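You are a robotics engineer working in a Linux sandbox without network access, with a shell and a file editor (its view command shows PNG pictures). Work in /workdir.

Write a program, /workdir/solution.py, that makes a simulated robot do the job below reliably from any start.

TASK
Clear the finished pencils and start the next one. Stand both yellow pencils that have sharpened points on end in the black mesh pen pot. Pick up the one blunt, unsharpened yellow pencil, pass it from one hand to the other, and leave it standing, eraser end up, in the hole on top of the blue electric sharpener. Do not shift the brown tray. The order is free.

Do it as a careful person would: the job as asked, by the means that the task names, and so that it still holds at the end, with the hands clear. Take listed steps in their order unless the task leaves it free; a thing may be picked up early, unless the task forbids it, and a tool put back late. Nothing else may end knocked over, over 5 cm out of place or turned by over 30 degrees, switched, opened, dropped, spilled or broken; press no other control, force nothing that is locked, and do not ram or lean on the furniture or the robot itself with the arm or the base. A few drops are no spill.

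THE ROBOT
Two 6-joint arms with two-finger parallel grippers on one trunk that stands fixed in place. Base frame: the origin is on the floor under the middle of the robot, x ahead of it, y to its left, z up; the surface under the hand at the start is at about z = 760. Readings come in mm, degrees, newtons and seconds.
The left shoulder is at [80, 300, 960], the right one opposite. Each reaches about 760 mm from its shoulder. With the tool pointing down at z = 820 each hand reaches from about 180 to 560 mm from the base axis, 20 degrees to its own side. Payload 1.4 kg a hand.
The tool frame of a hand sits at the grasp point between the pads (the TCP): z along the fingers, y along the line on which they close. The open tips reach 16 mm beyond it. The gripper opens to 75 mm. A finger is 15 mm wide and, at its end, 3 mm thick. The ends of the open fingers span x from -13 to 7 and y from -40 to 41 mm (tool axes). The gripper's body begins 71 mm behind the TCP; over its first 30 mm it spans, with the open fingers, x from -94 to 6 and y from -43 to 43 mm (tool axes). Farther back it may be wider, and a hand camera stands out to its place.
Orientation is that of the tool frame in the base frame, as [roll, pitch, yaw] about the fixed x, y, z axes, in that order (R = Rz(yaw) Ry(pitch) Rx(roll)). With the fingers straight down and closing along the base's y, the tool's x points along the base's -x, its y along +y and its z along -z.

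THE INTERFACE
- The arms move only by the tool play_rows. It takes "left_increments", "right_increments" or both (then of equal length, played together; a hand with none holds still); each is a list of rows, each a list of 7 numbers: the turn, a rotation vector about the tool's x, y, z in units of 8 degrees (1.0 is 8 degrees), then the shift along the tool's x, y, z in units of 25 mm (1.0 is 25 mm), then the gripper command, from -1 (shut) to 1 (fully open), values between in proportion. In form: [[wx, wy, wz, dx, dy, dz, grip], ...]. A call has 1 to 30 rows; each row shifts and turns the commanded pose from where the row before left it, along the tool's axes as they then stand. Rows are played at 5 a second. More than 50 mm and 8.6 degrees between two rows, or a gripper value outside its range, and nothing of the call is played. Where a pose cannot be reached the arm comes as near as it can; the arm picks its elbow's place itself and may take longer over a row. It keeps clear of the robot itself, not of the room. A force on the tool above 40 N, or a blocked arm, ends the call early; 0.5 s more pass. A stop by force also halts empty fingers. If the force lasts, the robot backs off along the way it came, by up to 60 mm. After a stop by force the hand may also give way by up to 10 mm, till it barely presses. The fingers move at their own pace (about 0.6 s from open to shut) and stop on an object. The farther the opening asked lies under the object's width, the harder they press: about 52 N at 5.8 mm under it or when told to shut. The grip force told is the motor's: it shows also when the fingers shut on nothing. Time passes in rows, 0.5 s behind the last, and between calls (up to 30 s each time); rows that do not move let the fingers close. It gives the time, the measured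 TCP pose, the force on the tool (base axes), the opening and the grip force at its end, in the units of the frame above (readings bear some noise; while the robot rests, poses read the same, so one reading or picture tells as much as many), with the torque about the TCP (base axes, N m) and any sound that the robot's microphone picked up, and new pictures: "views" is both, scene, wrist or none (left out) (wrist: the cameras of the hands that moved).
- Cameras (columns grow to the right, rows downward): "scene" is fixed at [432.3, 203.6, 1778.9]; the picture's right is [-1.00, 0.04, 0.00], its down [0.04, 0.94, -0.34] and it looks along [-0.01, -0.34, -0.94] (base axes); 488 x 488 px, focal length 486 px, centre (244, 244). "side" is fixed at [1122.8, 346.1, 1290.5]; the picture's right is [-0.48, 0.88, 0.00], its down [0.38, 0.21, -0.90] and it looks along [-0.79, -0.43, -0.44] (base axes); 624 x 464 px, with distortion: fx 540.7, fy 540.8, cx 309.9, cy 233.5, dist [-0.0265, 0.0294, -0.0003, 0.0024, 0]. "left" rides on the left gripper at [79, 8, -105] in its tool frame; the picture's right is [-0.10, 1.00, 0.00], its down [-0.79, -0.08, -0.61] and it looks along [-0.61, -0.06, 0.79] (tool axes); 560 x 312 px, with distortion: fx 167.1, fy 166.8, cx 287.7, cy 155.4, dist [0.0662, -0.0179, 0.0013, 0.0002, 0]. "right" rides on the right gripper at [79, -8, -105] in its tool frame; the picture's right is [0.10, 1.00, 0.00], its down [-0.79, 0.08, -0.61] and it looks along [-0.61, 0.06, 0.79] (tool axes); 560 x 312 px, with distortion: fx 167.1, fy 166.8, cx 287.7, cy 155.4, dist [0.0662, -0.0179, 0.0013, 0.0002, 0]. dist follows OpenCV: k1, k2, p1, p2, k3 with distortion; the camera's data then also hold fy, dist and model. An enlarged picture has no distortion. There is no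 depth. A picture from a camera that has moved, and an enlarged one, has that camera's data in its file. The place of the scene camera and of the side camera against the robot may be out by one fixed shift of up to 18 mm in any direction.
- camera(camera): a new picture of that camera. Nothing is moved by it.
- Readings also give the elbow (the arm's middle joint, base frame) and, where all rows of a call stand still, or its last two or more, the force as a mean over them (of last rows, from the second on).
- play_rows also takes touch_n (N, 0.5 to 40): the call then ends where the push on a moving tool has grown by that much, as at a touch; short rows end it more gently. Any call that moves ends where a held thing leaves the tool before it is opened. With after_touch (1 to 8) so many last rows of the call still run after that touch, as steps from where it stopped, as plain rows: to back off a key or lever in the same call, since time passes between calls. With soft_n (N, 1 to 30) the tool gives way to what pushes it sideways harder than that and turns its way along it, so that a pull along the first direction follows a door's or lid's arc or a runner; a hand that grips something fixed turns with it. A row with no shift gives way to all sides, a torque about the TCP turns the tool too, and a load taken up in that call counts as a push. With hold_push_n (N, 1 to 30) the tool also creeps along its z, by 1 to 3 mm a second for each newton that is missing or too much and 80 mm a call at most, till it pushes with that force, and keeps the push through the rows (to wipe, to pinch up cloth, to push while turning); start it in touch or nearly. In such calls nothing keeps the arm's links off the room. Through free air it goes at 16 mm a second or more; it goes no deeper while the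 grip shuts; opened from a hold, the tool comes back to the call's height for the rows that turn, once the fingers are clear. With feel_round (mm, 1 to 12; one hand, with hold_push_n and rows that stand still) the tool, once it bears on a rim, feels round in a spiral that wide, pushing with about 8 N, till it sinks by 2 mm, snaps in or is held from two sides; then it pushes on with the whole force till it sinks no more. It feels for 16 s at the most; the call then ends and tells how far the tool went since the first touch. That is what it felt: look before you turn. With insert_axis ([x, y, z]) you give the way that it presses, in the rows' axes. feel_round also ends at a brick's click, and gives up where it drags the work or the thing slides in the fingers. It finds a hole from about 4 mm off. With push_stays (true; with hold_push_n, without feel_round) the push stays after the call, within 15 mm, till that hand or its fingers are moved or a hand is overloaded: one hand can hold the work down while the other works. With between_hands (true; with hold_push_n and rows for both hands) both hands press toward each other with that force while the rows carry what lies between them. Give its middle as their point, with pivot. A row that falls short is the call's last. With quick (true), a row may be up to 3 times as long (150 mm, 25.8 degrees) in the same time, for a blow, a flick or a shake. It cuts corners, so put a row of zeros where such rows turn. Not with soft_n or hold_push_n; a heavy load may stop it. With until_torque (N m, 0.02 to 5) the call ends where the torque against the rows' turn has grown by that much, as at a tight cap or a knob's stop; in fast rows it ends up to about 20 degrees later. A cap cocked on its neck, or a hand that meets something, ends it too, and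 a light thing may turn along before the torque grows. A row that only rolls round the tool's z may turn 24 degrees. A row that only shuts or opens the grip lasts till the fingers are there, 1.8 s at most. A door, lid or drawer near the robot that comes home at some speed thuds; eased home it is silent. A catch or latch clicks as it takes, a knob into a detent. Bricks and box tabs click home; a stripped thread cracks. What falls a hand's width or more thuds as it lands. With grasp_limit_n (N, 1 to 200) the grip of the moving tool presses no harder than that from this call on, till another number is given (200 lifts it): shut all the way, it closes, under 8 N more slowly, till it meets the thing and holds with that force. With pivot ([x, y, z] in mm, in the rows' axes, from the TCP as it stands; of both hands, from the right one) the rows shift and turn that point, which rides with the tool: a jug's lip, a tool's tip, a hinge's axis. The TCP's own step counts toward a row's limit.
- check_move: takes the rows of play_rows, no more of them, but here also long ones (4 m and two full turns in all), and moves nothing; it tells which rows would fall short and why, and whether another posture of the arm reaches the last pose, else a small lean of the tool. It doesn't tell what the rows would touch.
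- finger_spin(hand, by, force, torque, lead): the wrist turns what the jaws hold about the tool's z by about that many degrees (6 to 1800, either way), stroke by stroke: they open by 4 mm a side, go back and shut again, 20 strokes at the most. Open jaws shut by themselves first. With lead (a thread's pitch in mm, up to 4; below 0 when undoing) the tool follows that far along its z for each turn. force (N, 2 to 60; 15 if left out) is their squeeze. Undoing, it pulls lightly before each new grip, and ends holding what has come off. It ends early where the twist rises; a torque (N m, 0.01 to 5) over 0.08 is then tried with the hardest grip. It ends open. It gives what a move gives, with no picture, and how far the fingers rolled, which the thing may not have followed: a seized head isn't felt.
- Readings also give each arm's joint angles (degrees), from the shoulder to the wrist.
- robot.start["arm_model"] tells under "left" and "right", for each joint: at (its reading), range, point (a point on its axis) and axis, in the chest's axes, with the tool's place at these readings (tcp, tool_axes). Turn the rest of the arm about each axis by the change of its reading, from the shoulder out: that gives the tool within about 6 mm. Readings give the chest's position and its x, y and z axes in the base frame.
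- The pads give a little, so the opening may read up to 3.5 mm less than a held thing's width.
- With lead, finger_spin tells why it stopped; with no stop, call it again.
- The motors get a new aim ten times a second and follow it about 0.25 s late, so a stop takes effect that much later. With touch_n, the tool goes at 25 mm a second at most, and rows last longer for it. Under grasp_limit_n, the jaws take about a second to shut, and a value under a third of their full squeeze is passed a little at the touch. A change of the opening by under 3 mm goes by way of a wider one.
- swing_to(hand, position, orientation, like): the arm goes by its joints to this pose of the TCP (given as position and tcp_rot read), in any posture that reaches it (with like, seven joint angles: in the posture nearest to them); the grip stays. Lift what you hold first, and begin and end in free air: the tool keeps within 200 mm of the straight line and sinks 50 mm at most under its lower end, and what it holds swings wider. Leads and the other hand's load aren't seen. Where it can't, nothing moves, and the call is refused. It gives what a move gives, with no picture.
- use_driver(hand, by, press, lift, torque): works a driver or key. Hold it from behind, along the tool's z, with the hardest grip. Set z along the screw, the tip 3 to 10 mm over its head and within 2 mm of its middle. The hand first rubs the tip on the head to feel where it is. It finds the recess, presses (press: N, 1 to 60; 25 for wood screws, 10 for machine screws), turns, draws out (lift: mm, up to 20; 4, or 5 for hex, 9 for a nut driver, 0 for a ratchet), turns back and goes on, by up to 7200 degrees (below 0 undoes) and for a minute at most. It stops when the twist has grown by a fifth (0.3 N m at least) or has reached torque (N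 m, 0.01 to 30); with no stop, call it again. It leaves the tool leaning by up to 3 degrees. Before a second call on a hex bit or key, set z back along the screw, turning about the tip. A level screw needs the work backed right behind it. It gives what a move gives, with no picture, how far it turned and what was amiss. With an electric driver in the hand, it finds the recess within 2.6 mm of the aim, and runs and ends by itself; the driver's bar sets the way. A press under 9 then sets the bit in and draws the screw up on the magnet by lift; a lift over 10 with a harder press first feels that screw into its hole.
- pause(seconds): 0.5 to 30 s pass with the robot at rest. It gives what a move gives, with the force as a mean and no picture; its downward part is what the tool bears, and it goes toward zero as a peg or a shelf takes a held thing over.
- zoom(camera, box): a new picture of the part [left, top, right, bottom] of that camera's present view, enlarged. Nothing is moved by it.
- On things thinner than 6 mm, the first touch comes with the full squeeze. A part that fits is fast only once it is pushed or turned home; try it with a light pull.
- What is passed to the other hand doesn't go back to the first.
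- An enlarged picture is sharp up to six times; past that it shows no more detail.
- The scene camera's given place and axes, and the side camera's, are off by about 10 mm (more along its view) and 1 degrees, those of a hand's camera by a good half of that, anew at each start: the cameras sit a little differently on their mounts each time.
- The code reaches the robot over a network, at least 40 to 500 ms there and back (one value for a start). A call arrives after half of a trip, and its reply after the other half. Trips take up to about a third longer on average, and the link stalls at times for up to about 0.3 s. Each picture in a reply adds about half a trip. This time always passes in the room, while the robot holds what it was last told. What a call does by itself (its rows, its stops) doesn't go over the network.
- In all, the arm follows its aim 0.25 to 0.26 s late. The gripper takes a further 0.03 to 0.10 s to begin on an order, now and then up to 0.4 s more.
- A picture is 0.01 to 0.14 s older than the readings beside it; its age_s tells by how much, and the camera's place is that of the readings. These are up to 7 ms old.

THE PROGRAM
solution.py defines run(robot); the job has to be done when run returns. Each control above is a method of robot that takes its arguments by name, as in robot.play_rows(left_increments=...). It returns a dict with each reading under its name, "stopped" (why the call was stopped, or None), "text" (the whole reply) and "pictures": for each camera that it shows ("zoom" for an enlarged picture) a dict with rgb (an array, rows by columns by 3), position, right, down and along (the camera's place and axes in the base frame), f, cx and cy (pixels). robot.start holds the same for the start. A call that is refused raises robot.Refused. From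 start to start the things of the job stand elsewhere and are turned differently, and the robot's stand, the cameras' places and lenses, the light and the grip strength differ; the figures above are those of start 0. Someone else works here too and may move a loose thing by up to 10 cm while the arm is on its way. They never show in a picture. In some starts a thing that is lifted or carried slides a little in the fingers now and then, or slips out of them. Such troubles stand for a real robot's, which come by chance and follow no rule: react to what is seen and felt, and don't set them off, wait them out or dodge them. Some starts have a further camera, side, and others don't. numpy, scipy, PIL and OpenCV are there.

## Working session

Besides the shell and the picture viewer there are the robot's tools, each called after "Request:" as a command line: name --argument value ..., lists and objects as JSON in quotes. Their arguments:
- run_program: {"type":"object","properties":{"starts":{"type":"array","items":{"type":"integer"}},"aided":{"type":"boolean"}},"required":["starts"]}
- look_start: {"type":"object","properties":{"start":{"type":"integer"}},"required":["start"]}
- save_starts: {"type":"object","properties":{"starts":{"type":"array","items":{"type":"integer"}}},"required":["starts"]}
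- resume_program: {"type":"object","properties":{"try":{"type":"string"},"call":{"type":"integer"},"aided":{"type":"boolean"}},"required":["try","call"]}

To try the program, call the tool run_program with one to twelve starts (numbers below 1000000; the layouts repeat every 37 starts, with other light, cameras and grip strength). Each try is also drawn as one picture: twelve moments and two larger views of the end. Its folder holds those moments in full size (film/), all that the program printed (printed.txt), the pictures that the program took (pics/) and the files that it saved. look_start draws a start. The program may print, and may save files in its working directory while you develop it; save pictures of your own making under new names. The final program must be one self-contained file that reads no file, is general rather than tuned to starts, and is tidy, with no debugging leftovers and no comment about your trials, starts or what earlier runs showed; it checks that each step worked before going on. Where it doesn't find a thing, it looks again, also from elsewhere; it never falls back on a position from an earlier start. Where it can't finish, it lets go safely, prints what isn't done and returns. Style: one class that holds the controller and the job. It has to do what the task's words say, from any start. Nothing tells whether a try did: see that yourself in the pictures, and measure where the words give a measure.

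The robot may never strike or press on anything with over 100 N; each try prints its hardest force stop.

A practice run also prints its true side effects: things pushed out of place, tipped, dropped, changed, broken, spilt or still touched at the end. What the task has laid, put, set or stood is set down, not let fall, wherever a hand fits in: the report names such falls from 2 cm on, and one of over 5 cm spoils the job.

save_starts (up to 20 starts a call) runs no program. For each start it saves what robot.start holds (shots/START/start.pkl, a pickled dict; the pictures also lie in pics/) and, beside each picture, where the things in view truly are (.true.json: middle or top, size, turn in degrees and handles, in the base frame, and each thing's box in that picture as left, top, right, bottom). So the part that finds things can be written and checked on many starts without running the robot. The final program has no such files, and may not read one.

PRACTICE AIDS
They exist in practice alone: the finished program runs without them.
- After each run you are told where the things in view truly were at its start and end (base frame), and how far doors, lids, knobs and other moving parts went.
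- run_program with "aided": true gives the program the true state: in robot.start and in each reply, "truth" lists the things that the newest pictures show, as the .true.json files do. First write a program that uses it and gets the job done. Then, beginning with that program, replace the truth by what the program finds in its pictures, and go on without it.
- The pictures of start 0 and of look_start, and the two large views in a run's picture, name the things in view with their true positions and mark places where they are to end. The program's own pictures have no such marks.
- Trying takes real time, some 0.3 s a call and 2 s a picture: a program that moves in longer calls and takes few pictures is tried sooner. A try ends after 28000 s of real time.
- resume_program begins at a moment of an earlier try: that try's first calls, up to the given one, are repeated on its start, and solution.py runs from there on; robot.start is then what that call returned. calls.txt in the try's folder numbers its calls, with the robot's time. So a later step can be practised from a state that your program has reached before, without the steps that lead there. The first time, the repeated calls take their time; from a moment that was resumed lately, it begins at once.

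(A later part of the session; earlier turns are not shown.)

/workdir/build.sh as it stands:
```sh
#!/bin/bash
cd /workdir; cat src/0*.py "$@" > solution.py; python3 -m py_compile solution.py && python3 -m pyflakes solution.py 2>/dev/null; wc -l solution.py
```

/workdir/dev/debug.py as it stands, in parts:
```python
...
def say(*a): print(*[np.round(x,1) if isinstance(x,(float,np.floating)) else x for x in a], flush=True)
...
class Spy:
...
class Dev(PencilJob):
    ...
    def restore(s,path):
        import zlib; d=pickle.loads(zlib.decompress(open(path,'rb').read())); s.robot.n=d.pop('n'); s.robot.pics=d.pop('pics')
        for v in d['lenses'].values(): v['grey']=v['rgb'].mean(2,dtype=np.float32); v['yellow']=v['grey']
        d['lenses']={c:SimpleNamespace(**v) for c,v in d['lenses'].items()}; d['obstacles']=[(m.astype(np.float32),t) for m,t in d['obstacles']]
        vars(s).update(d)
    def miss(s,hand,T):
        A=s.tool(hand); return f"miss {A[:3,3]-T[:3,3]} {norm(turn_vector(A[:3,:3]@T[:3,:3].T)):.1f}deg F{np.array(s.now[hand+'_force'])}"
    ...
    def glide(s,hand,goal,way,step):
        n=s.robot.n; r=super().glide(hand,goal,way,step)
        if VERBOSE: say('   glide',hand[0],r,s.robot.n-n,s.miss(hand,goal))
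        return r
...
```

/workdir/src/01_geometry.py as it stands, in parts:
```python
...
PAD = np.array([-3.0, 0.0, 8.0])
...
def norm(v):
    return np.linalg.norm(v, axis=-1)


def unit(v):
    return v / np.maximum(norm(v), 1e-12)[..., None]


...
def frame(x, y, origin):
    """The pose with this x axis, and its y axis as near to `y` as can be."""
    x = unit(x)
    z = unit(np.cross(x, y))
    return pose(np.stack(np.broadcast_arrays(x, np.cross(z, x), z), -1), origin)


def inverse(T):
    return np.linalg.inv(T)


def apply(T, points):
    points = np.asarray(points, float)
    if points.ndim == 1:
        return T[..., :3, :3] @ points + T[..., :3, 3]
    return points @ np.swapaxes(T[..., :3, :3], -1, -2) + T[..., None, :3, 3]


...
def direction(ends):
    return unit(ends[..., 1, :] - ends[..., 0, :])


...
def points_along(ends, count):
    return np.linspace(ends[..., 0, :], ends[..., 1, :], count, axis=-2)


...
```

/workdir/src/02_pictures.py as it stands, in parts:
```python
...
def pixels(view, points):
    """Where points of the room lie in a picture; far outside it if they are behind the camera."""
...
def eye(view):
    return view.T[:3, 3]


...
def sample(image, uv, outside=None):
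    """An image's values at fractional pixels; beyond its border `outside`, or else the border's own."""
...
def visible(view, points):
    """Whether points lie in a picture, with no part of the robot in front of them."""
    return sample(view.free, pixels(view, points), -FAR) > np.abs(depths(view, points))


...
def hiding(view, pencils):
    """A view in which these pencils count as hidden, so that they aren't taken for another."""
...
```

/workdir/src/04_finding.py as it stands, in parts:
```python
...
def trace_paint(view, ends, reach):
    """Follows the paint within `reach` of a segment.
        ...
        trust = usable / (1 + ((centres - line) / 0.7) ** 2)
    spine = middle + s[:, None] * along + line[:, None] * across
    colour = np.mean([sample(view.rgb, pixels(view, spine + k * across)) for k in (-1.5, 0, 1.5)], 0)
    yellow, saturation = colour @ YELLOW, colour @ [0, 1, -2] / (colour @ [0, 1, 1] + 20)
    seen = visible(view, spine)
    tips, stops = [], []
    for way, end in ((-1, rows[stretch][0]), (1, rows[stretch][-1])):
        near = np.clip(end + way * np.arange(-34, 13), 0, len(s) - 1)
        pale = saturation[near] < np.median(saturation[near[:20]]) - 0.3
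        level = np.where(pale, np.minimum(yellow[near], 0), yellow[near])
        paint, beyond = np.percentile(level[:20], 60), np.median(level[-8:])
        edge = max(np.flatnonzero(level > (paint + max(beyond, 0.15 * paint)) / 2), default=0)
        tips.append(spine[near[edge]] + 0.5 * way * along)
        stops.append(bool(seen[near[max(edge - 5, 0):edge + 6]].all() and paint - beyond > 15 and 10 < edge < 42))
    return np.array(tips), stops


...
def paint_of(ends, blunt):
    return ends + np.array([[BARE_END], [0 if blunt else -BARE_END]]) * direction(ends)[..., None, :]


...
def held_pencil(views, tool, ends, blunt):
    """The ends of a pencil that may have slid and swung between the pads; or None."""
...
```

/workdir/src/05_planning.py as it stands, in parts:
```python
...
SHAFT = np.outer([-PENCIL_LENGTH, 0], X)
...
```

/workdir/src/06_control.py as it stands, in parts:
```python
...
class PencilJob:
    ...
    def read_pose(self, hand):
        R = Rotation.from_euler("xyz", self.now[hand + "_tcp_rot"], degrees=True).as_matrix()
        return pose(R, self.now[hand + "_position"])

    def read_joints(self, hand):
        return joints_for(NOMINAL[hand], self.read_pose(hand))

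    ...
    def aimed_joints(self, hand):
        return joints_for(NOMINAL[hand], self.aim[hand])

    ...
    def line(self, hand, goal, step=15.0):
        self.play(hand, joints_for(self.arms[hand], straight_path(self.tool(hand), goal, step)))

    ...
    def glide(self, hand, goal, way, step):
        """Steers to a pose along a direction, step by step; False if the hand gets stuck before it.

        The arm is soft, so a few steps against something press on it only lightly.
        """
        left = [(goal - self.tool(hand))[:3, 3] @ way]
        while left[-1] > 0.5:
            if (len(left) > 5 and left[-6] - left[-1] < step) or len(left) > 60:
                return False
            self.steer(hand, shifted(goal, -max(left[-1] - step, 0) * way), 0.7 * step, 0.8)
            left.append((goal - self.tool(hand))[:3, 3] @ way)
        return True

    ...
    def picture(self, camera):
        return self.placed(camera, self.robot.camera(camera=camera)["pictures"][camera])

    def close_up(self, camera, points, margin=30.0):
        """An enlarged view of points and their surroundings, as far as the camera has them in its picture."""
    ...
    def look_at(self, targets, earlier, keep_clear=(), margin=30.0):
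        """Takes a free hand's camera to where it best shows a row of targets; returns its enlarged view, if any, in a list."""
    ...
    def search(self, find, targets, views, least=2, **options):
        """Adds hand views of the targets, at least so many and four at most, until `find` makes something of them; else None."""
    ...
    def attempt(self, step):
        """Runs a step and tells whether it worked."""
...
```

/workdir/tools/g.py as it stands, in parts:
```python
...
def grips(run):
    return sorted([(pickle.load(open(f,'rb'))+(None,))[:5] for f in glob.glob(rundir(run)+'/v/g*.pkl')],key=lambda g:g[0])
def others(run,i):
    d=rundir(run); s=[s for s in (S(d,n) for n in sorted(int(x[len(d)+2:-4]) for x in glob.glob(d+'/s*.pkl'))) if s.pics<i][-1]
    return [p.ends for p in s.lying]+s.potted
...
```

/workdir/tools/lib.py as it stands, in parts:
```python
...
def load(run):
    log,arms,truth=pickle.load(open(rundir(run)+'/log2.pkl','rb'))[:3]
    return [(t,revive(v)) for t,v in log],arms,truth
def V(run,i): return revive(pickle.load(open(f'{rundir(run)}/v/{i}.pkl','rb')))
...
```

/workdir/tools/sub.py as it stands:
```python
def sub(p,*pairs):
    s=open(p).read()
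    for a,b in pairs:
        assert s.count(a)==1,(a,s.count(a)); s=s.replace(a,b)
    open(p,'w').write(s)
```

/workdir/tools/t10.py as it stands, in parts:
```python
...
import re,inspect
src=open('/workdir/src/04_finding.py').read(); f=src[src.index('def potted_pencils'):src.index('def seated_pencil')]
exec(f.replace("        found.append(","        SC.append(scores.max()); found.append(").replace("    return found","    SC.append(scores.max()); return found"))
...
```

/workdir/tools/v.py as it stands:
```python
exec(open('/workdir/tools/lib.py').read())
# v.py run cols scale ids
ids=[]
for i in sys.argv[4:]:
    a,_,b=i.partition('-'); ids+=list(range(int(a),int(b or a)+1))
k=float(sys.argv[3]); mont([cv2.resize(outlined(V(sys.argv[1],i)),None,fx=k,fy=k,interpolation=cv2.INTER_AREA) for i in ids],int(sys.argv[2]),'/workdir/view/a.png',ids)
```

View /workdir/view/a.png

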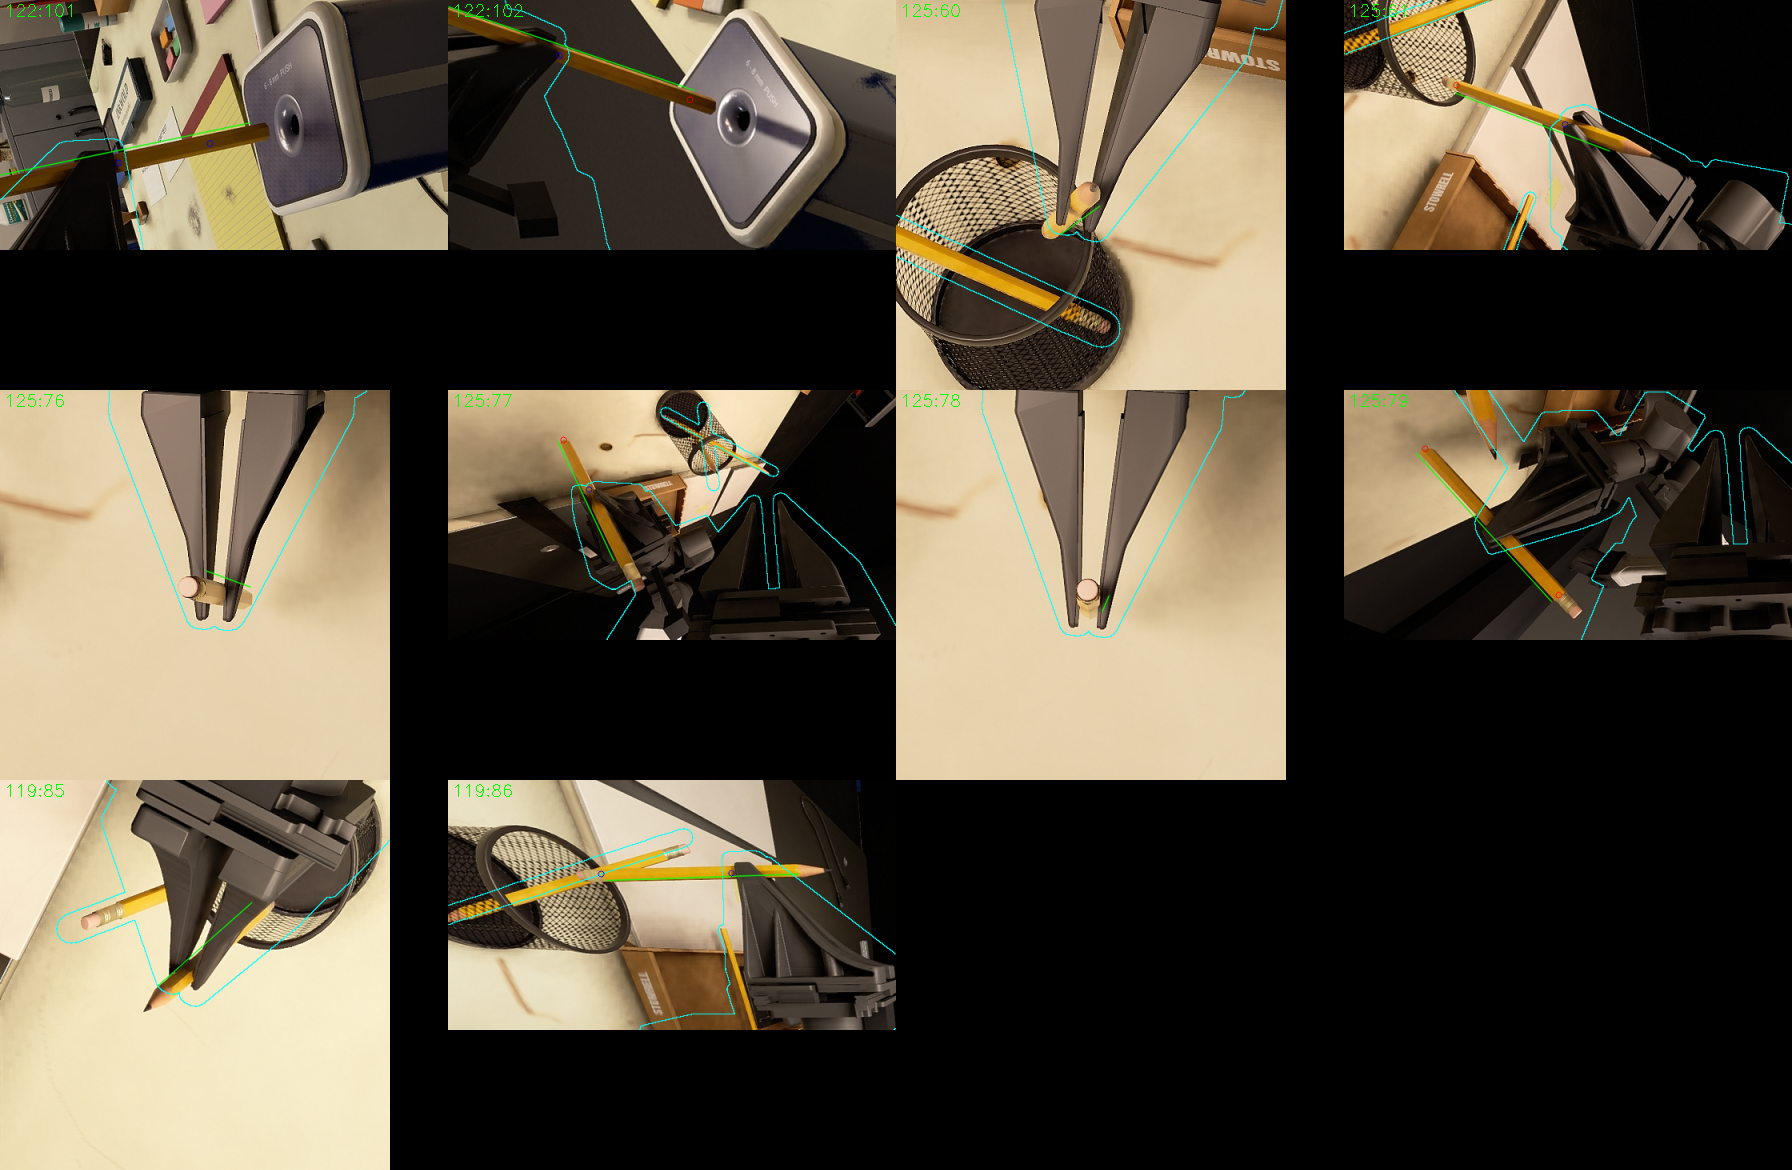

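```bash
cd /workdir; cat > tools/t13.py <<'EOF'
__name__='x'
exec(open('/workdir/tools/g.py').read())
# profiles along held pencils, aligned by the robust consensus of all views of one grip
def cases(d):
    groups=[]
    for ids,tool,ends,blunt,oth in grips(d):
        g=inverse(tool)@frame(direction(ends),tool[:3,1],ends[1]); at=(g[:3,3]-PAD)@g[:3,0]
        if abs(at-round(at))<1e-3: groups.append((g,[]))
        groups[-1][1].append((ids,tool,blunt,oth))
    return groups
rows=[]
for d in sorted(glob.glob('/workdir/runs/01[456]*')):
    for planned,items in cases(d):
        for ids,tool,blunt,oth in items:
            ends=apply(tool@planned,SHAFT)
            vs=[hiding(V(d,k),others(d,ids[0]) if oth is None else oth) for k in ids]; e=held_pencil(vs,tool,ends,blunt)
            if e is None: continue
            u=direction(e); e=e+((ends-e).mean(0)@u)*u
            for v,k in zip(vs,ids):
                p=paint_of(e,blunt); t=trace_paint(v,p,4.)
                if t is None: continue
                w=direction(t[0]); o=t[0][0]+((e[0]-t[0][0])@w)*w
                pts=o+np.outer(np.arange(-40,231),w); ac=unit(np.cross(w,o-eye(v)))
                col=np.array([sample(v.rgb,pixels(v,pts+j*ac)) for j in np.arange(-9,9.1,1.5)])
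                rows.append(dict(cam=v.camera,blunt=blunt,col=col,vis=visible(v,pts),lab=f'{d[-3:]}:{k}',err=(t[0]-p)@u,stops=t[1],sin=norm(np.cross(w,unit(e-eye(v)))),px=norm(e-eye(v))/v.K[0,0]))
pickle.dump(rows,open('/workdir/view/prof.pkl','wb')); print(len(rows))
EOF
OMP_NUM_THREADS=1 python3 tools/t13.py
cat > tools/t14.py <<'EOF'
import pickle,numpy as np,cv2
rows=pickle.load(open('/workdir/view/prof.pkl','rb'))
E=np.array([r['err'][k] for r in rows for k in (0,1) if r['stops'][k]]); print(len(E),np.percentile(abs(E),[50,75,90,95,99]).round(1))
bad=[r for r in rows if any(r['stops'][k] and abs(r['err'][k])>4.5 for k in (0,1))]; print(len(bad))
ims=[]
for r in bad[:44]:
    im=np.vstack([r['col'],np.where(r['vis'][None,:,None],60,np.array([0,255,255])).astype(np.uint8)]); im=cv2.resize(im,None,fx=3,fy=3,interpolation=cv2.INTER_NEAREST)
    for k,s in enumerate((21,190 if r['blunt'] else 169)):
        cv2.line(im,(3*(s+40),0),(3*(s+40),8),(0,255,0),2)
        if r['stops'][k]: x=int(3*(s+40+r['err'][k])); cv2.line(im,(x,32),(x,42),(255,0,0),2)
    cv2.putText(im,r['lab']+r['cam'][0]+' %.1f %.1f'%tuple(r['sin']),(330,12),0,.45,(0,255,0)); ims.append(im)
if len(ims)%2: ims.append(0*ims[0])
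cv2.imwrite('/workdir/view/a.png',np.hstack([np.vstack(ims[:len(ims)//2]),np.vstack(ims[len(ims)//2:])])[...,::-1])
EOF
python3 tools/t14.py
```

```text
346
400 [ 2.   3.5  5.6  7.5 44.1]
56
```

View /workdir/view/a.png

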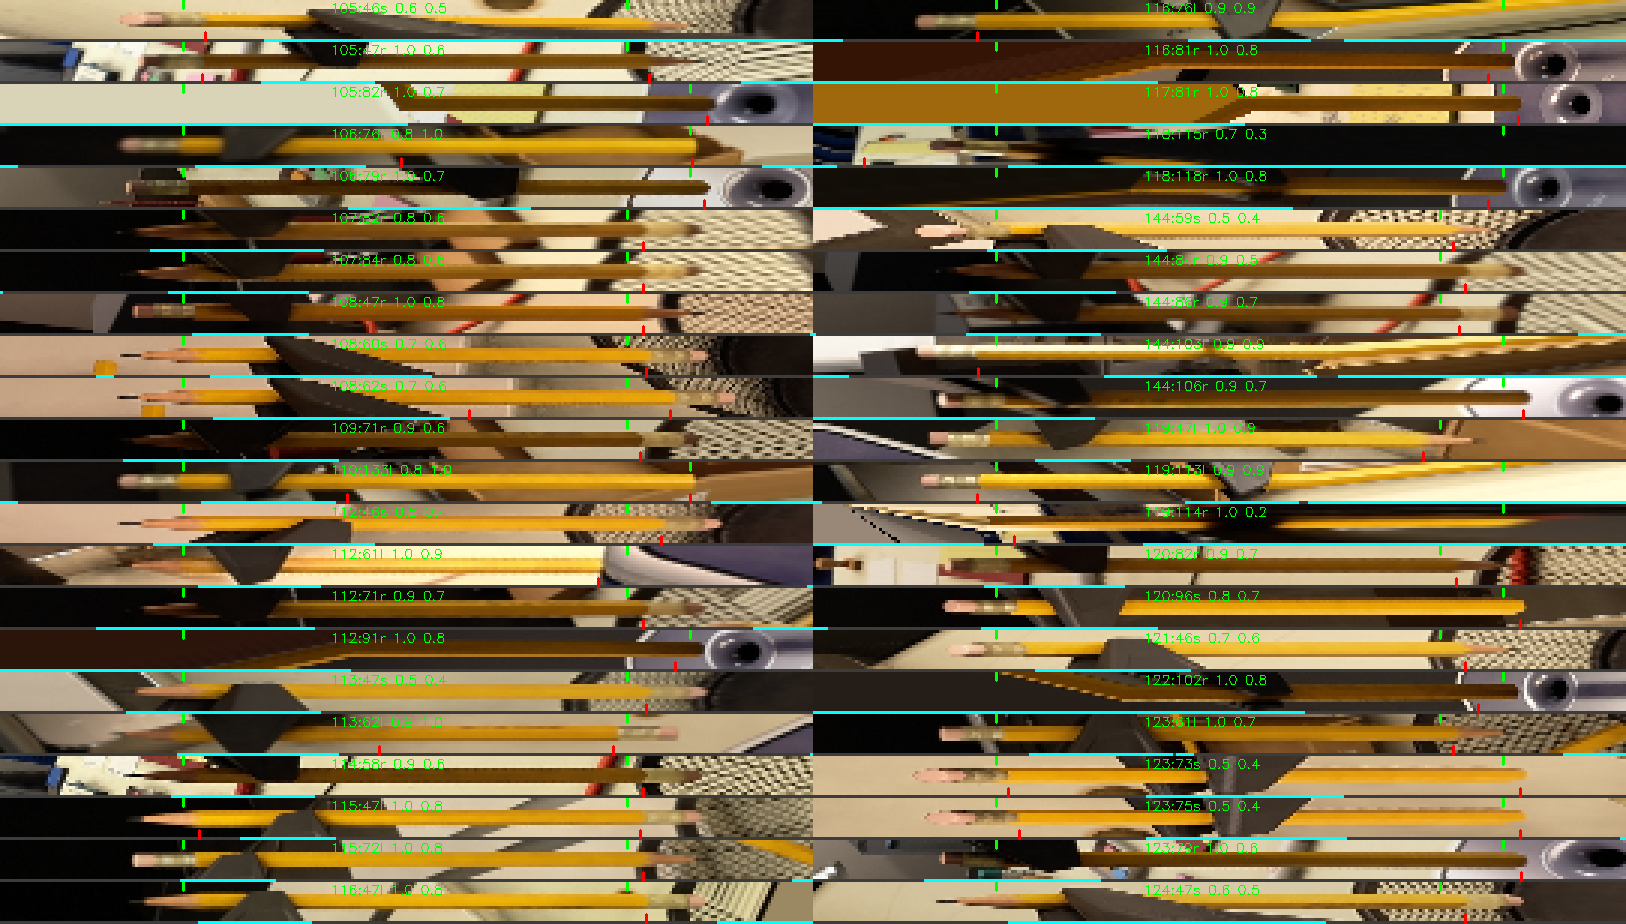

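```bash
cd /workdir; cp view/prof.pkl view/prof0.pkl; cat > /tmp/e.py <<'EOF'
exec(open('/workdir/tools/sub.py').read())
sub('/workdir/src/04_finding.py',
('''        pale = saturation[near] < np.median(saturation[near[:20]]) - 0.3
        level = np.where(pale, np.minimum(yellow[near], 0), yellow[near])
        paint, beyond = np.percentile(level[:20], 60), np.median(level[-8:])
''','''        usual, paint = np.median(saturation[near[:20]]), np.percentile(yellow[near[:20]], 60)
        level = np.select([saturation[near] < usual - 0.3, saturation[near] > max(usual - 0.2, 0.3)], [np.minimum(yellow[near], 0), paint], yellow[near])
        beyond = np.median(level[-8:])
'''))
EOF
python3 /tmp/e.py; OMP_NUM_THREADS=1 python3 tools/t13.py
cat > tools/t15.py <<'EOF'
import pickle,numpy as np,cv2
rows=pickle.load(open('/workdir/view/prof.pkl','rb')); old={r['lab']:r for r in pickle.load(open('/workdir/view/prof0.pkl','rb'))}
E=np.array([r['err'][k] for r in rows for k in (0,1) if r['stops'][k]]); print(len(E),np.percentile(abs(E),[50,75,90,95,99]).round(1))
def ch(r):
    o=old.get(r['lab'])
    return o is None or any(r['stops'][k]!=o['stops'][k] or r['stops'][k] and abs(r['err'][k]-o['err'][k])>2 for k in (0,1))
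bad=[r for r in rows if ch(r)]; print(len(bad),set(old)-{r['lab'] for r in rows})
ims=[]
for r in bad[:44]:
    im=np.vstack([r['col'],np.where(r['vis'][None,:,None],60,np.array([0,255,255])).astype(np.uint8)]); im=cv2.resize(im,None,fx=3,fy=3,interpolation=cv2.INTER_NEAREST)
    o=old.get(r['lab'])
    for k,s in enumerate((21,190 if r['blunt'] else 169)):
        if o and o['stops'][k]: x=int(3*(s+40+o['err'][k])); cv2.line(im,(x,0),(x,10),(0,100,255),2)
        if r['stops'][k]: x=int(3*(s+40+r['err'][k])); cv2.line(im,(x,32),(x,42),(255,0,0),2)
    cv2.putText(im,r['lab']+r['cam'][0]+' %.1f %.1f'%tuple(r['sin']),(330,12),0,.45,(0,255,0)); ims.append(im)
if len(ims)%2: ims.append(0*ims[0])
cv2.imwrite('/workdir/view/a.png',np.hstack([np.vstack(ims[:len(ims)//2]),np.vstack(ims[len(ims)//2:])])[...,::-1])
EOF
python3 tools/t15.py
```

```text
345
393 [ 2.   3.5  5.5  7.  10.5]
20 {'108:61'}
```

View /workdir/view/a.png

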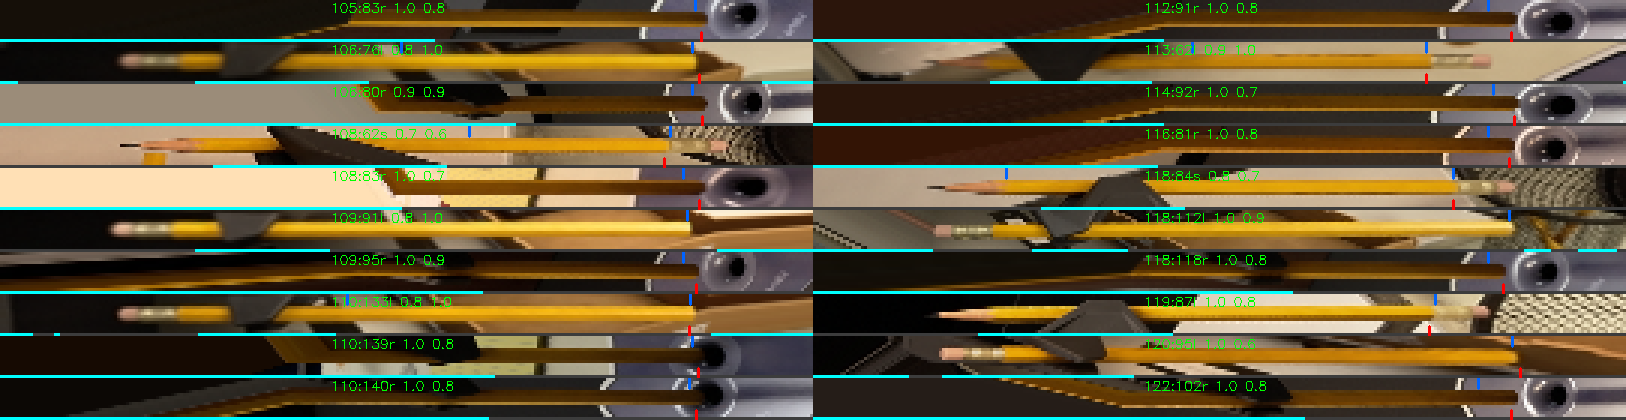

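```bash
cd /workdir; cat tools/t2.py; OMP_NUM_THREADS=1 python3 tools/t2.py 2>&1 | tail -32 | cut -c1-160
```

```text
exec(open('/workdir/tools/lib.py').read())
for s in DATA:
    log,E,tr=load(f'runs/006_start{s}'); W=[v for t,v in log if t=='survey']; Zs=[v for t,v in log if t.startswith('zoom') and 'sharpened' in t and v.camera=='scene']
    t0=time.time(); st=yellow_stripes(W[0]); print('==',s,len(st),end=' ')
    for e in st:
        k=np.argmin([norm(e.mean(0)-p.mean(0)) for n,p in true_pencils(tr)]); n,p=true_pencils(tr)[k]
        r=lying_pencil(Zs[k],e,W[1:])
        if r is None: print(n[:5],None,end=' '); continue
        pp=paint_of(r.ends,r.blunt)
        print(n[:5],int(r.blunt),round(direction(r.ends)@direction(p)),(r.ends-p).mean(0) ,f'{goes_on([Zs[k]],pp):.2f} {goes_on([Zs[k]],pp[::-1]):.2f}',end=' | ')
    print(round(time.time()-t0))
== 2 3 unsha 1 1 [-2.2  4.5 -0.6] 0.01 0.61 | sharp 0 -1 [ 1.1  4.3 -1.3] 0.24 0.53 | sharp 0 1 [ 0.8  2.1 -0.3] 0.14 0.18 | 6
== 6 3 unsha 1 1 [-7.5 -6.2  1.2] 0.01 0.57 | sharp 0 -1 [-2.8 -6.   0.8] 0.21 0.57 | sharp 0 1 [-5.  -4.2 -0.3] 0.08 0.14 | 6
== 10 3 unsha 1 1 [-0.7  1.9  2.8] 0.00 0.45 | sharp 0 -1 [2.8 1.8 2.2] 0.12 0.50 | sharp 0 -1 [ 0.8  2.1 -0.3] 0.06 0.26 | 6
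== 11 3 unsha 1 1 [-7.4  2.2  3.3] 0.02 0.54 | sharp 0 -1 [-2.6  2.6  3.3] 0.10 0.50 | sharp 0 -1 [-2.7  1.8 -0.3] 0.04 0.67 | 6
== 16 3 unsha 1 1 [-6.1 -0.8  5.4] 0.00 0.56 | sharp 0 -1 [-1.7 -0.7  4.7] 0.11 0.54 | sharp 0 -1 [-2.  -2.5  3.5] 0.06 0.20 | 6
== 22 3 unsha 1 1 [-5.6  2.5  2.2] 0.01 0.59 | sharp 0 -1 [-2.   2.5  1.8] 0.21 0.59 | sharp 0 -1 [-3.5  1.6 -0.3] 0.13 0.64 | 6
== 23 3 unsha 1 1 [-4.5  1.9  3. ] 0.01 0.60 | sharp 0 -1 [-0.4  2.1  3. ] 0.32 0.58 | sharp 0 -1 [-0.3  1.9 -0.3] 0.09 0.19 | 5
== 31 3 unsha 1 1 [-2.3 -0.2  4.7] 0.01 0.59 | sharp 0 -1 [0.9 0.2 4.4] 0.23 0.60 | sharp 0 -1 [ 1.  -0.2  2.8] 0.12 0.24 | 4
```

```bash
cd /workdir; cat dev/resume.py; ls runs/016_start119/*.pkl
```

```text
SNAP='/workdir/runs/007_start0/s189.pkl'
def run(robot):
    self=Dev(Spy(robot)); self.restore(SNAP)
    global VERBOSE; VERBOSE=False
    hand, room, hole = self.held.hand, self.room(), self.sharpener[:3]
    (over, down, back), _ = self.bring(lambda grip: plan_seating(self.arms[hand], room, grip, hole)[0])
    self.line(hand, over)
    later = [arm_cloud(self.arms[hand], joints_for(self.arms[hand], T), OPENING) for T in (down, back)]
    self.line(hand, shifted(down,(HOLE_DEPTH+14)*Z),8.)
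    targets, views = np.vstack([hole,ring_points(hole,45,6),hole + np.outer(np.linspace(20, 90, 5), Z)]), []
    for _ in range(2):
        views += self.look_at(targets, views, later, 15)
    panel, share = fit_outline(views, self.sharpener, SHIFT_ONLY, 3.0)
    self.measure_grip(views); say('panel',panel[:4],share,hole, joints_for(self.arms[hand],down))
    down = frame(-Z, (down @ self.held.grip)[:3, 1], panel[:3] - HOLE_DEPTH * Z) @ inverse(self.held.grip)
    def tip(): return self.held_ends()[1]-panel[:3]
    send=self.send; out=[]
    def spy(*a): send(*a); out.append(tip())
    self.send=spy
    for off in ([0,0],[0,0],[1.2,0],[0,1.2],[-1.2,0],[0,-1.2],[2.4,0],[0,2.4],[-2.4,0],[0,-2.4]):
        D=shifted(down,np.r_[off,0])
        self.line(hand,shifted(self.tool(hand),(26-tip()[2])*Z),4.)
        self.line(hand,shifted(D,(HOLE_DEPTH+16)*Z),3.); out.clear()
        r=self.glide(hand,shifted(D,(HOLE_DEPTH-8)*Z),-Z,1.8)
        o=np.array(out)-np.r_[off,0]; near=o[(o[:,2]>-2)&(o[:,2]<5)]
        say(off,r,len(o),near.T.round(1).tolist(),o[-1],np.array(self.now[hand+'_force']))
runs/016_start119/s108.pkl
runs/016_start119/s133.pkl
runs/016_start119/s142.pkl
runs/016_start119/s167.pkl
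runs/016_start119/s181.pkl
runs/016_start119/s190.pkl
runs/016_start119/s209.pkl
runs/016_start119/s222.pkl
runs/016_start119/s231.pkl
runs/016_start119/s257.pkl
runs/016_start119/s274.pkl
runs/016_start119/s281.pkl
runs/016_start119/s292.pkl
runs/016_start119/s308.pkl
runs/016_start119/s327.pkl
runs/016_start119/s351.pkl
runs/016_start119/s390.pkl
runs/016_start119/s84.pkl
```

```bash
cd /workdir; cat > dev/resume.py <<'EOF'

SNAP='/workdir/runs/016_start119/s281.pkl'
def run(robot):
    self=Dev(Spy(robot)); self.restore(SNAP)
    send=self.send
    def spy(hand,j):
        send(hand,j); say('    ',self.tool(hand)[:3,3],'lead',(self.aimed_joints(hand)-self.read_joints(hand)).round(2).tolist(),'F',np.array(self.now[hand+'_force']),'dq',(self.aim[hand]-self.read_pose(hand))[:3,3])
    self.send=spy
    so=self.set_opening
    def shut(hand,w):
        if w==0:
            self.picture(hand); self.close_up('scene',self.tool(hand)[None,:3,3],100); self.look_at(points_along(ENDS,5),[]) if False else None
        so(hand,w)
    self.set_opening=shut
    self.attempt(self.pick_up)
EOF
./build.sh dev/debug.py dev/resume.py
```

```text
1884 solution.py
```

Request:
resume_program --try "016_start119" --call 281

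```text
start 119: the program crashed; ended at 569 s after 0 calls; force stops 0; side effects: none; picture: runs/017_start119/film.png
truly, at the start (base frame, mm): sharpened pencil middle [597.0, -79.0, 764.0], turned -28.0 degrees; pen pot top [745.0, -42.0, 764.0], turned -95.0 degrees; sharpened pencil middle [634.0, -152.0, 820.0], turned -173.0 degrees; unsharpened pencil middle [644.0, -245.0, 821.0], turned 2.0 degrees; electric sharpener hole top [523.0, 191.0, 872.0], turned -96.0 degrees; steel ruler middle [503.0, -271.0, 780.0], turned -90.0 degrees; shavings bin middle [510.0, 203.0, 859.0], turned -96.0 degrees; sharpener rotor middle [523.0, 191.0, 874.0], turned to -0.0 degrees (shut 0.0, open 360.0); electric pencil sharpener middle [523.0, 191.0, 840.0], turned -96.0 degrees; small barrel plug middle [514.0, 137.0, 781.0], turned -6.0 degrees; eraser middle [460.0, 490.0, 766.0], turned -65.0 degrees; sharpener lead middle [598.0, 272.0, 771.0]; hole punch lever middle [625.0, -338.0, 846.0], turned to -0.0 degrees (shut 0.0, open 16.0); pencil tray middle [635.0, -262.0, 802.0], turned -90.0 degrees; hole punch middle [635.0, -338.0, 807.0], turned -90.0 degrees; extension cord middle [584.0, 181.0, 710.0]
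truly, at the end (base frame, mm): sharpened pencil middle [760.0, -54.0, 841.0], turned 142.0 degrees; pen pot top [745.0, -42.0, 764.0], turned -95.0 degrees; sharpened pencil middle [769.0, -42.0, 845.0], turned -28.0 degrees; unsharpened pencil middle [644.0, -245.0, 821.0], turned 2.0 degrees; electric sharpener hole top [523.0, 191.0, 872.0], turned -96.0 degrees; eraser middle [460.0, 490.0, 766.0], turned -65.0 degrees; thick black cable middle [484.0, -681.0, 753.0]; notepad middle [560.0, 650.0, 764.0], turned -86.0 degrees; hole punch lever middle [625.0, -337.0, 846.0], turned to -0.0 degrees (shut 0.0, open 16.0); steel ruler middle [503.0, -271.0, 780.0], turned -90.0 degrees; sharpener rotor middle [523.0, 191.0, 874.0], turned to -0.0 degrees (shut 0.0, open 360.0); shavings bin middle [510.0, 203.0, 859.0], turned -96.0 degrees
truly, parts that move: sharpener rotor turns from 0 (shut) to 360 (open) degrees: -0 at the start, -0 to -0 on the way, -0 at the end; hole punch lever turns from 0 (shut) to 16 (open) degrees: -0 at the start, -0 to -0 on the way, -0 at the end
[c281 p96 t569 r851] pick_up
Traceback (most recent call last):
  File "solution.py", line 1884, in run
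    self.attempt(self.pick_up)
    ~~~~~~~~~~~~^^^^^^^^^^^^^^
  File "solution.py", line 1756, in attempt
    step()
    ~~~~^^
  File "solution.py", line 1857, in g
    if s.lenses and not s.tour_views: s.snapshot()
                                      ~~~~~~~~~~^^
  File "solution.py", line 1810, in snapshot
    import zlib; open(f's{s.robot.n}.pkl','wb').write(zlib.compress(pickle.dumps(d),1))
                                                                    ~~~~~~~~~~~~^^^
AttributeError: Can't get local object 'run.<locals>.spy'
```

```bash
cd /workdir; cat > dev/resume.py <<'EOF'

SNAP='/workdir/runs/016_start119/s281.pkl'
class Res(Dev):
    def snapshot(s): pass
    def send(self,hand,j):
        super().send(hand,j); say('    ',self.tool(hand)[:3,3],'lead',(self.aimed_joints(hand)-self.read_joints(hand)).round(2).tolist(),'F',np.array(self.now[hand+'_force']),'dq',(self.aim[hand]-self.read_pose(hand))[:3,3])
    def set_opening(self,hand,w):
        if w==0: self.picture(hand); self.close_up('scene',self.tool(hand)[None,:3,3],100)
        super().set_opening(hand,w)
def run(robot):
    self=Res(Spy(robot)); self.restore(SNAP)
    self.attempt(self.pick_up)
EOF
./build.sh dev/debug.py dev/resume.py
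```

```text
1881 solution.py
```

Request:
resume_program --try "016_start119" --call 281

```text
start 119: the program ran to its end; ended at 592 s after 16 calls; force stops 0; side effects: tray pencil is still touched; picture: runs/018_start119/film.png
truly, at the start (base frame, mm): sharpened pencil middle [597.0, -79.0, 764.0], turned -28.0 degrees; pen pot top [745.0, -42.0, 764.0], turned -95.0 degrees; sharpened pencil middle [634.0, -152.0, 820.0], turned -173.0 degrees; unsharpened pencil middle [644.0, -245.0, 821.0], turned 2.0 degrees; electric sharpener hole top [523.0, 191.0, 872.0], turned -96.0 degrees; steel ruler middle [503.0, -271.0, 780.0], turned -90.0 degrees; shavings bin middle [510.0, 203.0, 859.0], turned -96.0 degrees; sharpener rotor middle [523.0, 191.0, 874.0], turned to -0.0 degrees (shut 0.0, open 360.0); electric pencil sharpener middle [523.0, 191.0, 840.0], turned -96.0 degrees; small barrel plug middle [514.0, 137.0, 781.0], turned -6.0 degrees; eraser middle [460.0, 490.0, 766.0], turned -65.0 degrees; sharpener lead middle [598.0, 272.0, 771.0]; hole punch lever middle [625.0, -338.0, 846.0], turned to -0.0 degrees (shut 0.0, open 16.0); pencil tray middle [635.0, -262.0, 802.0], turned -90.0 degrees; hole punch middle [635.0, -338.0, 807.0], turned -90.0 degrees; extension cord middle [584.0, 181.0, 710.0]
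truly, at the end (base frame, mm): sharpened pencil middle [760.0, -54.0, 841.0], turned 142.0 degrees; pen pot top [745.0, -42.0, 764.0], turned -95.0 degrees; sharpened pencil middle [769.0, -42.0, 845.0], turned -28.0 degrees; unsharpened pencil middle [644.0, -245.0, 821.0], turned 2.0 degrees; electric sharpener hole top [523.0, 191.0, 872.0], turned -96.0 degrees; pencil tray middle [635.0, -262.0, 802.0], turned -90.0 degrees; hole punch lever middle [625.0, -337.0, 846.0], turned to -0.0 degrees (shut 0.0, open 16.0); steel ruler middle [503.0, -271.0, 780.0], turned -90.0 degrees; hole punch middle [635.0, -337.0, 807.0], turned -90.0 degrees; square work board middle [712.0, -301.0, 782.0], turned -89.0 degrees; sticky note middle [810.0, -350.0, 785.0], turned -90.0 degrees; pen pot middle [745.0, -42.0, 809.0], turned -95.0 degrees; eraser middle [460.0, 490.0, 766.0], turned -65.0 degrees; narrow work board middle [955.0, -319.0, 782.0], turned -91.0 degrees; small barrel plug middle [514.0, 137.0, 781.0], turned -6.0 degrees; notepad middle [560.0, 650.0, 764.0], turned -86.0 degrees
truly, parts that move: sharpener rotor turns from 0 (shut) to 360 (open) degrees: -0 at the start, -0 to -0 on the way, -0 at the end; hole punch lever turns from 0 (shut) to 16 (open) degrees: -0 at the start, -0 to -0 on the way, -0 at the end
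[c281 p96 t569 r1] pick_up
   pick right at145.0 ang164.0 y[-0.  0.] dep1.4 roll -14.0 merit 6.8 [ 729. -240.  820.] 
     [ 561.9 -228.7  891.5] lead [0.05, 0.72, -0.43, 0.45, 0.28, 0.15] F [-7.9 -2.6 -2.7] dq [-1.  -0.5 -4.2]
     [ 580.  -238.5  858.4] lead [-0.12, 0.18, 0.97, -1.06, 0.26, -0.41] F [-8.5 -1.6 -0.7] dq [ 0.4 -2.1 -5.5]
     [ 577.5 -239.3  847.2] lead [-0.12, -0.75, 0.81, -0.78, 0.01, -0.55] F [12.3  3.5  1.5] dq [ 1.4 -1.3  3.2]
     [ 582.4 -238.4  849.1] lead [-0.22, -0.76, 1.5, -0.87, -0.08, -0.49] F [12.8  3.6  0.4] dq [-0.9 -2.4 -0.1]
     [ 579.  -239.8  844.2] lead [-0.27, -1.05, 1.46, -1.21, -0.17, -0.46] F [6.7 1.4 1.7] dq [ 1.1 -2.2  2.8]
     [ 581.1 -241.7  842.4] lead [-0.13, -0.79, 0.85, -0.78, -0.11, -0.4] F [6.7 2.6 0.4] dq [ 1.3 -1.   3.3]
     [ 582.4 -241.6  844.4] lead [-0.15, -0.23, 0.61, -0.77, -0.15, -0.44] F [-6.3 -0.5 -0.9] dq [ 1.2 -1.1 -0.6]
     [ 583.4 -241.2  842.8] lead [-0.09, -0.06, 0.47, -0.42, -0.08, -0.43] F [3.9 1.  1.1] dq [-0.  -1.  -1.5]
     [ 583.3 -241.7  842.8] lead [-0.12, 0.29, 0.29, -0.3, -0.14, -0.22] F [6.  2.6 2.1] dq [-0.4 -1.  -3.9]
     [ 582.9 -241.4  842.5] lead [-0.13, 0.25, 0.84, -0.8, -0.06, -0.08] F [-8.1 -1.5 -1.4] dq [-0.5 -1.2 -6. ]
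     [ 583.3 -241.4  842.1] lead [-0.11, 0.31, 1.12, -0.97, -0.01, 0.07] F [-1.5 -0.6  1. ] dq [-1.2 -1.2 -7.8]
   glide r False 9 miss [-1.9  2.  10.4] 0.2deg F[-1.5 -0.6  1. ]
     [ 583.4 -241.7  843. ] lead [-0.16, 0.49, 0.95, -0.86, -0.21, -0.18] F [-7.9 -0.9  0.1] dq [-1.3 -1.3 -8.7]
   shut r 0.0 41.6
Trouble: the fingers missed the pencil.
```

```bash
cd /workdir; ls runs/018_start119/v; python3 tools/v.py 018_start119 2 1.0 97 98 99 100
```

```text
100.pkl
97.pkl
98.pkl
99.pkl
```

View /workdir/view/a.png

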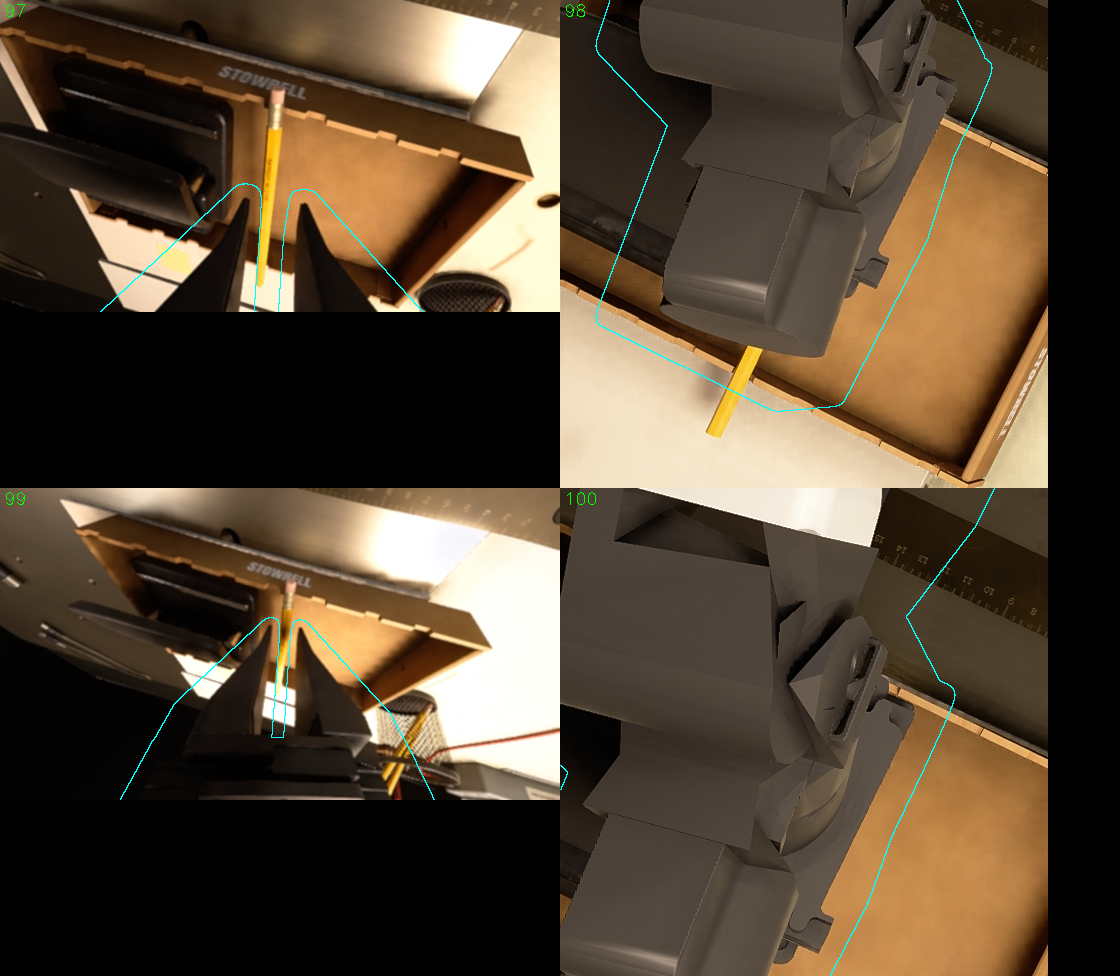

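```bash
cd /workdir; cat > /tmp/e.py <<'EOF'
exec(open('/workdir/tools/sub.py').read())
sub('/workdir/src/06_control.py',
('''        The arm is soft, so a few steps against something press on it only lightly.
''','''        The arm is soft, so a few steps against something press on it only lightly. Friction too may hold it for some steps.
'''),
('''            if (len(left) > 5 and left[-6] - left[-1] < step) or len(left) > 60:
''','''            patience = 4 if (self.aim[hand] - self.read_pose(hand))[:3, 3] @ way > 12 else 10
            if (len(left) > patience and left[-1 - patience] - left[-1] < step) or len(left) > 60:
'''))
sub('/workdir/dev/debug.py',("say('   glide',hand[0],r,s.robot.n-n,s.miss(hand,goal))","say('   glide',hand[0],r,s.robot.n-n,s.miss(hand,goal),'lead',(s.aim[hand]-s.read_pose(hand))[:3,3]@way)"))
EOF
python3 /tmp/e.py; ls shots/3 shots/3/pics; ls runs/016_start119; cat > tools/moved.py <<'EOF'
import json,glob,re,sys,numpy as np
for d in sorted(sum([glob.glob(f'/workdir/runs/{r}*') for r in sys.argv[1:]],[])):
    s=int(d.split('start')[1]); f=glob.glob(f'/workdir/shots/{s%37}/**/*scene*.true.json',recursive=True)[0]
    T=json.load(open(f)); T=T if isinstance(T,list) else T.get('things',T)
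    pen=np.array([t['centre'][:2] for t in T if t['name'].endswith('sharpened pencil')]); pot=[t for t in T if t['name']=='pen pot'][0]; pot=np.array(pot.get('centre',pot.get('top'))[:2])
    L=[l for l in open(d+'/log.txt') if l.startswith('   pot [')]
    pots=np.array([[float(x) for x in re.search(r'pot \[([^\]]*)\]',l)[1].split()][:2] for l in L])
    E=[np.array(eval(x)).reshape(2,3).mean(0)[:2] for x in re.findall(r'[BS](\[[^\]]*\])',L[0])]
    print(s,len(E),[int(np.linalg.norm(pen-e,axis=1).min()) for e in E],np.linalg.norm(pots-pot,axis=1).round().astype(int).tolist(),end=' | ')
EOF
python3 tools/moved.py 014 015 016
```

```text
shots/3:
pics
start.pkl

shots/3/pics:
000_left.json
000_left.png
000_left.true.json
000_right.json
000_right.png
000_right.true.json
000_scene.json
000_scene.png
000_scene.true.json
000_side.json
000_side.png
000_side.true.json
calls.txt
film
film.png
log.txt
pics
printed.txt
s108.pkl
s133.pkl
s142.pkl
s167.pkl
s181.pkl
s190.pkl
s209.pkl
s222.pkl
s231.pkl
s257.pkl
s274.pkl
s281.pkl
s292.pkl
s308.pkl
s327.pkl
s351.pkl
s390.pkl
s84.pkl
solution.py
v
105 3 [3, 2, 2] [1, 1, 1, 1] | 106 3 [6, 5, 5] [6, 6, 6, 6] | 107 3 [5, 2, 4] [3, 3, 3, 3, 3, 3] | 108 3 [12, 7, 6] [9, 9, 9, 9] | 109 3 [8, 4, 4] [6, 6, 6, 6, 6] | 110 3 [13, 17, 16] [15, 16, 16, 16, 16] | 111 3 [6, 10, 10] [9, 9, 9, 9] | 112 3 [5, 8, 6] [6, 5, 5, 5, 5] | 113 3 [4, 4, 2] [4, 4, 4, 4, 4] | 114 3 [2, 5, 3] [5, 5, 5, 5, 5] | 115 3 [4, 1, 4] [3, 3, 3, 3, 3] | 116 3 [6, 9, 5] [6, 6, 6, 6] | 117 3 [8, 8, 6] [9, 9, 9, 9] | 118 3 [2, 6, 6] [5, 5, 5, 5, 5, 5, 5] | 144 3 [0, 0, 3] [2, 2, 2, 2, 2, 2] | 148 3 [6, 11, 11] [11, 11, 11, 11, 11] | 119 3 [10, 4, 5] [5, 5, 5, 5, 5, 5, 5] | 120 3 [9, 14, 11] [12, 12, 12, 12, 13, 13] | 121 3 [1, 2, 1] [2, 2, 2, 2] | 122 3 [4, 0, 1] [2, 2, 2, 2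, 2, 2] | 123 3 [9, 8, 7] [10, 10, 10, 10] | 124 3 [8, 7, 9] [9, 9, 9, 9] | 125 3 [9, 10, 9] [10, 10, 10, 10] | 126 3 [3, 7, 7] [7, 7, 7, 7, 7] | 127 3 [4, 1, 2] [3, 2, 2, 2] | 128 3 [19, 21, 19] [19, 18, 19, 19, 19] | 129 3 [1, 2, 2] [1, 1, 1, 1] | 130 3 [11, 15, 14] [16, 16, 16, 16, 16, 16] | 
```

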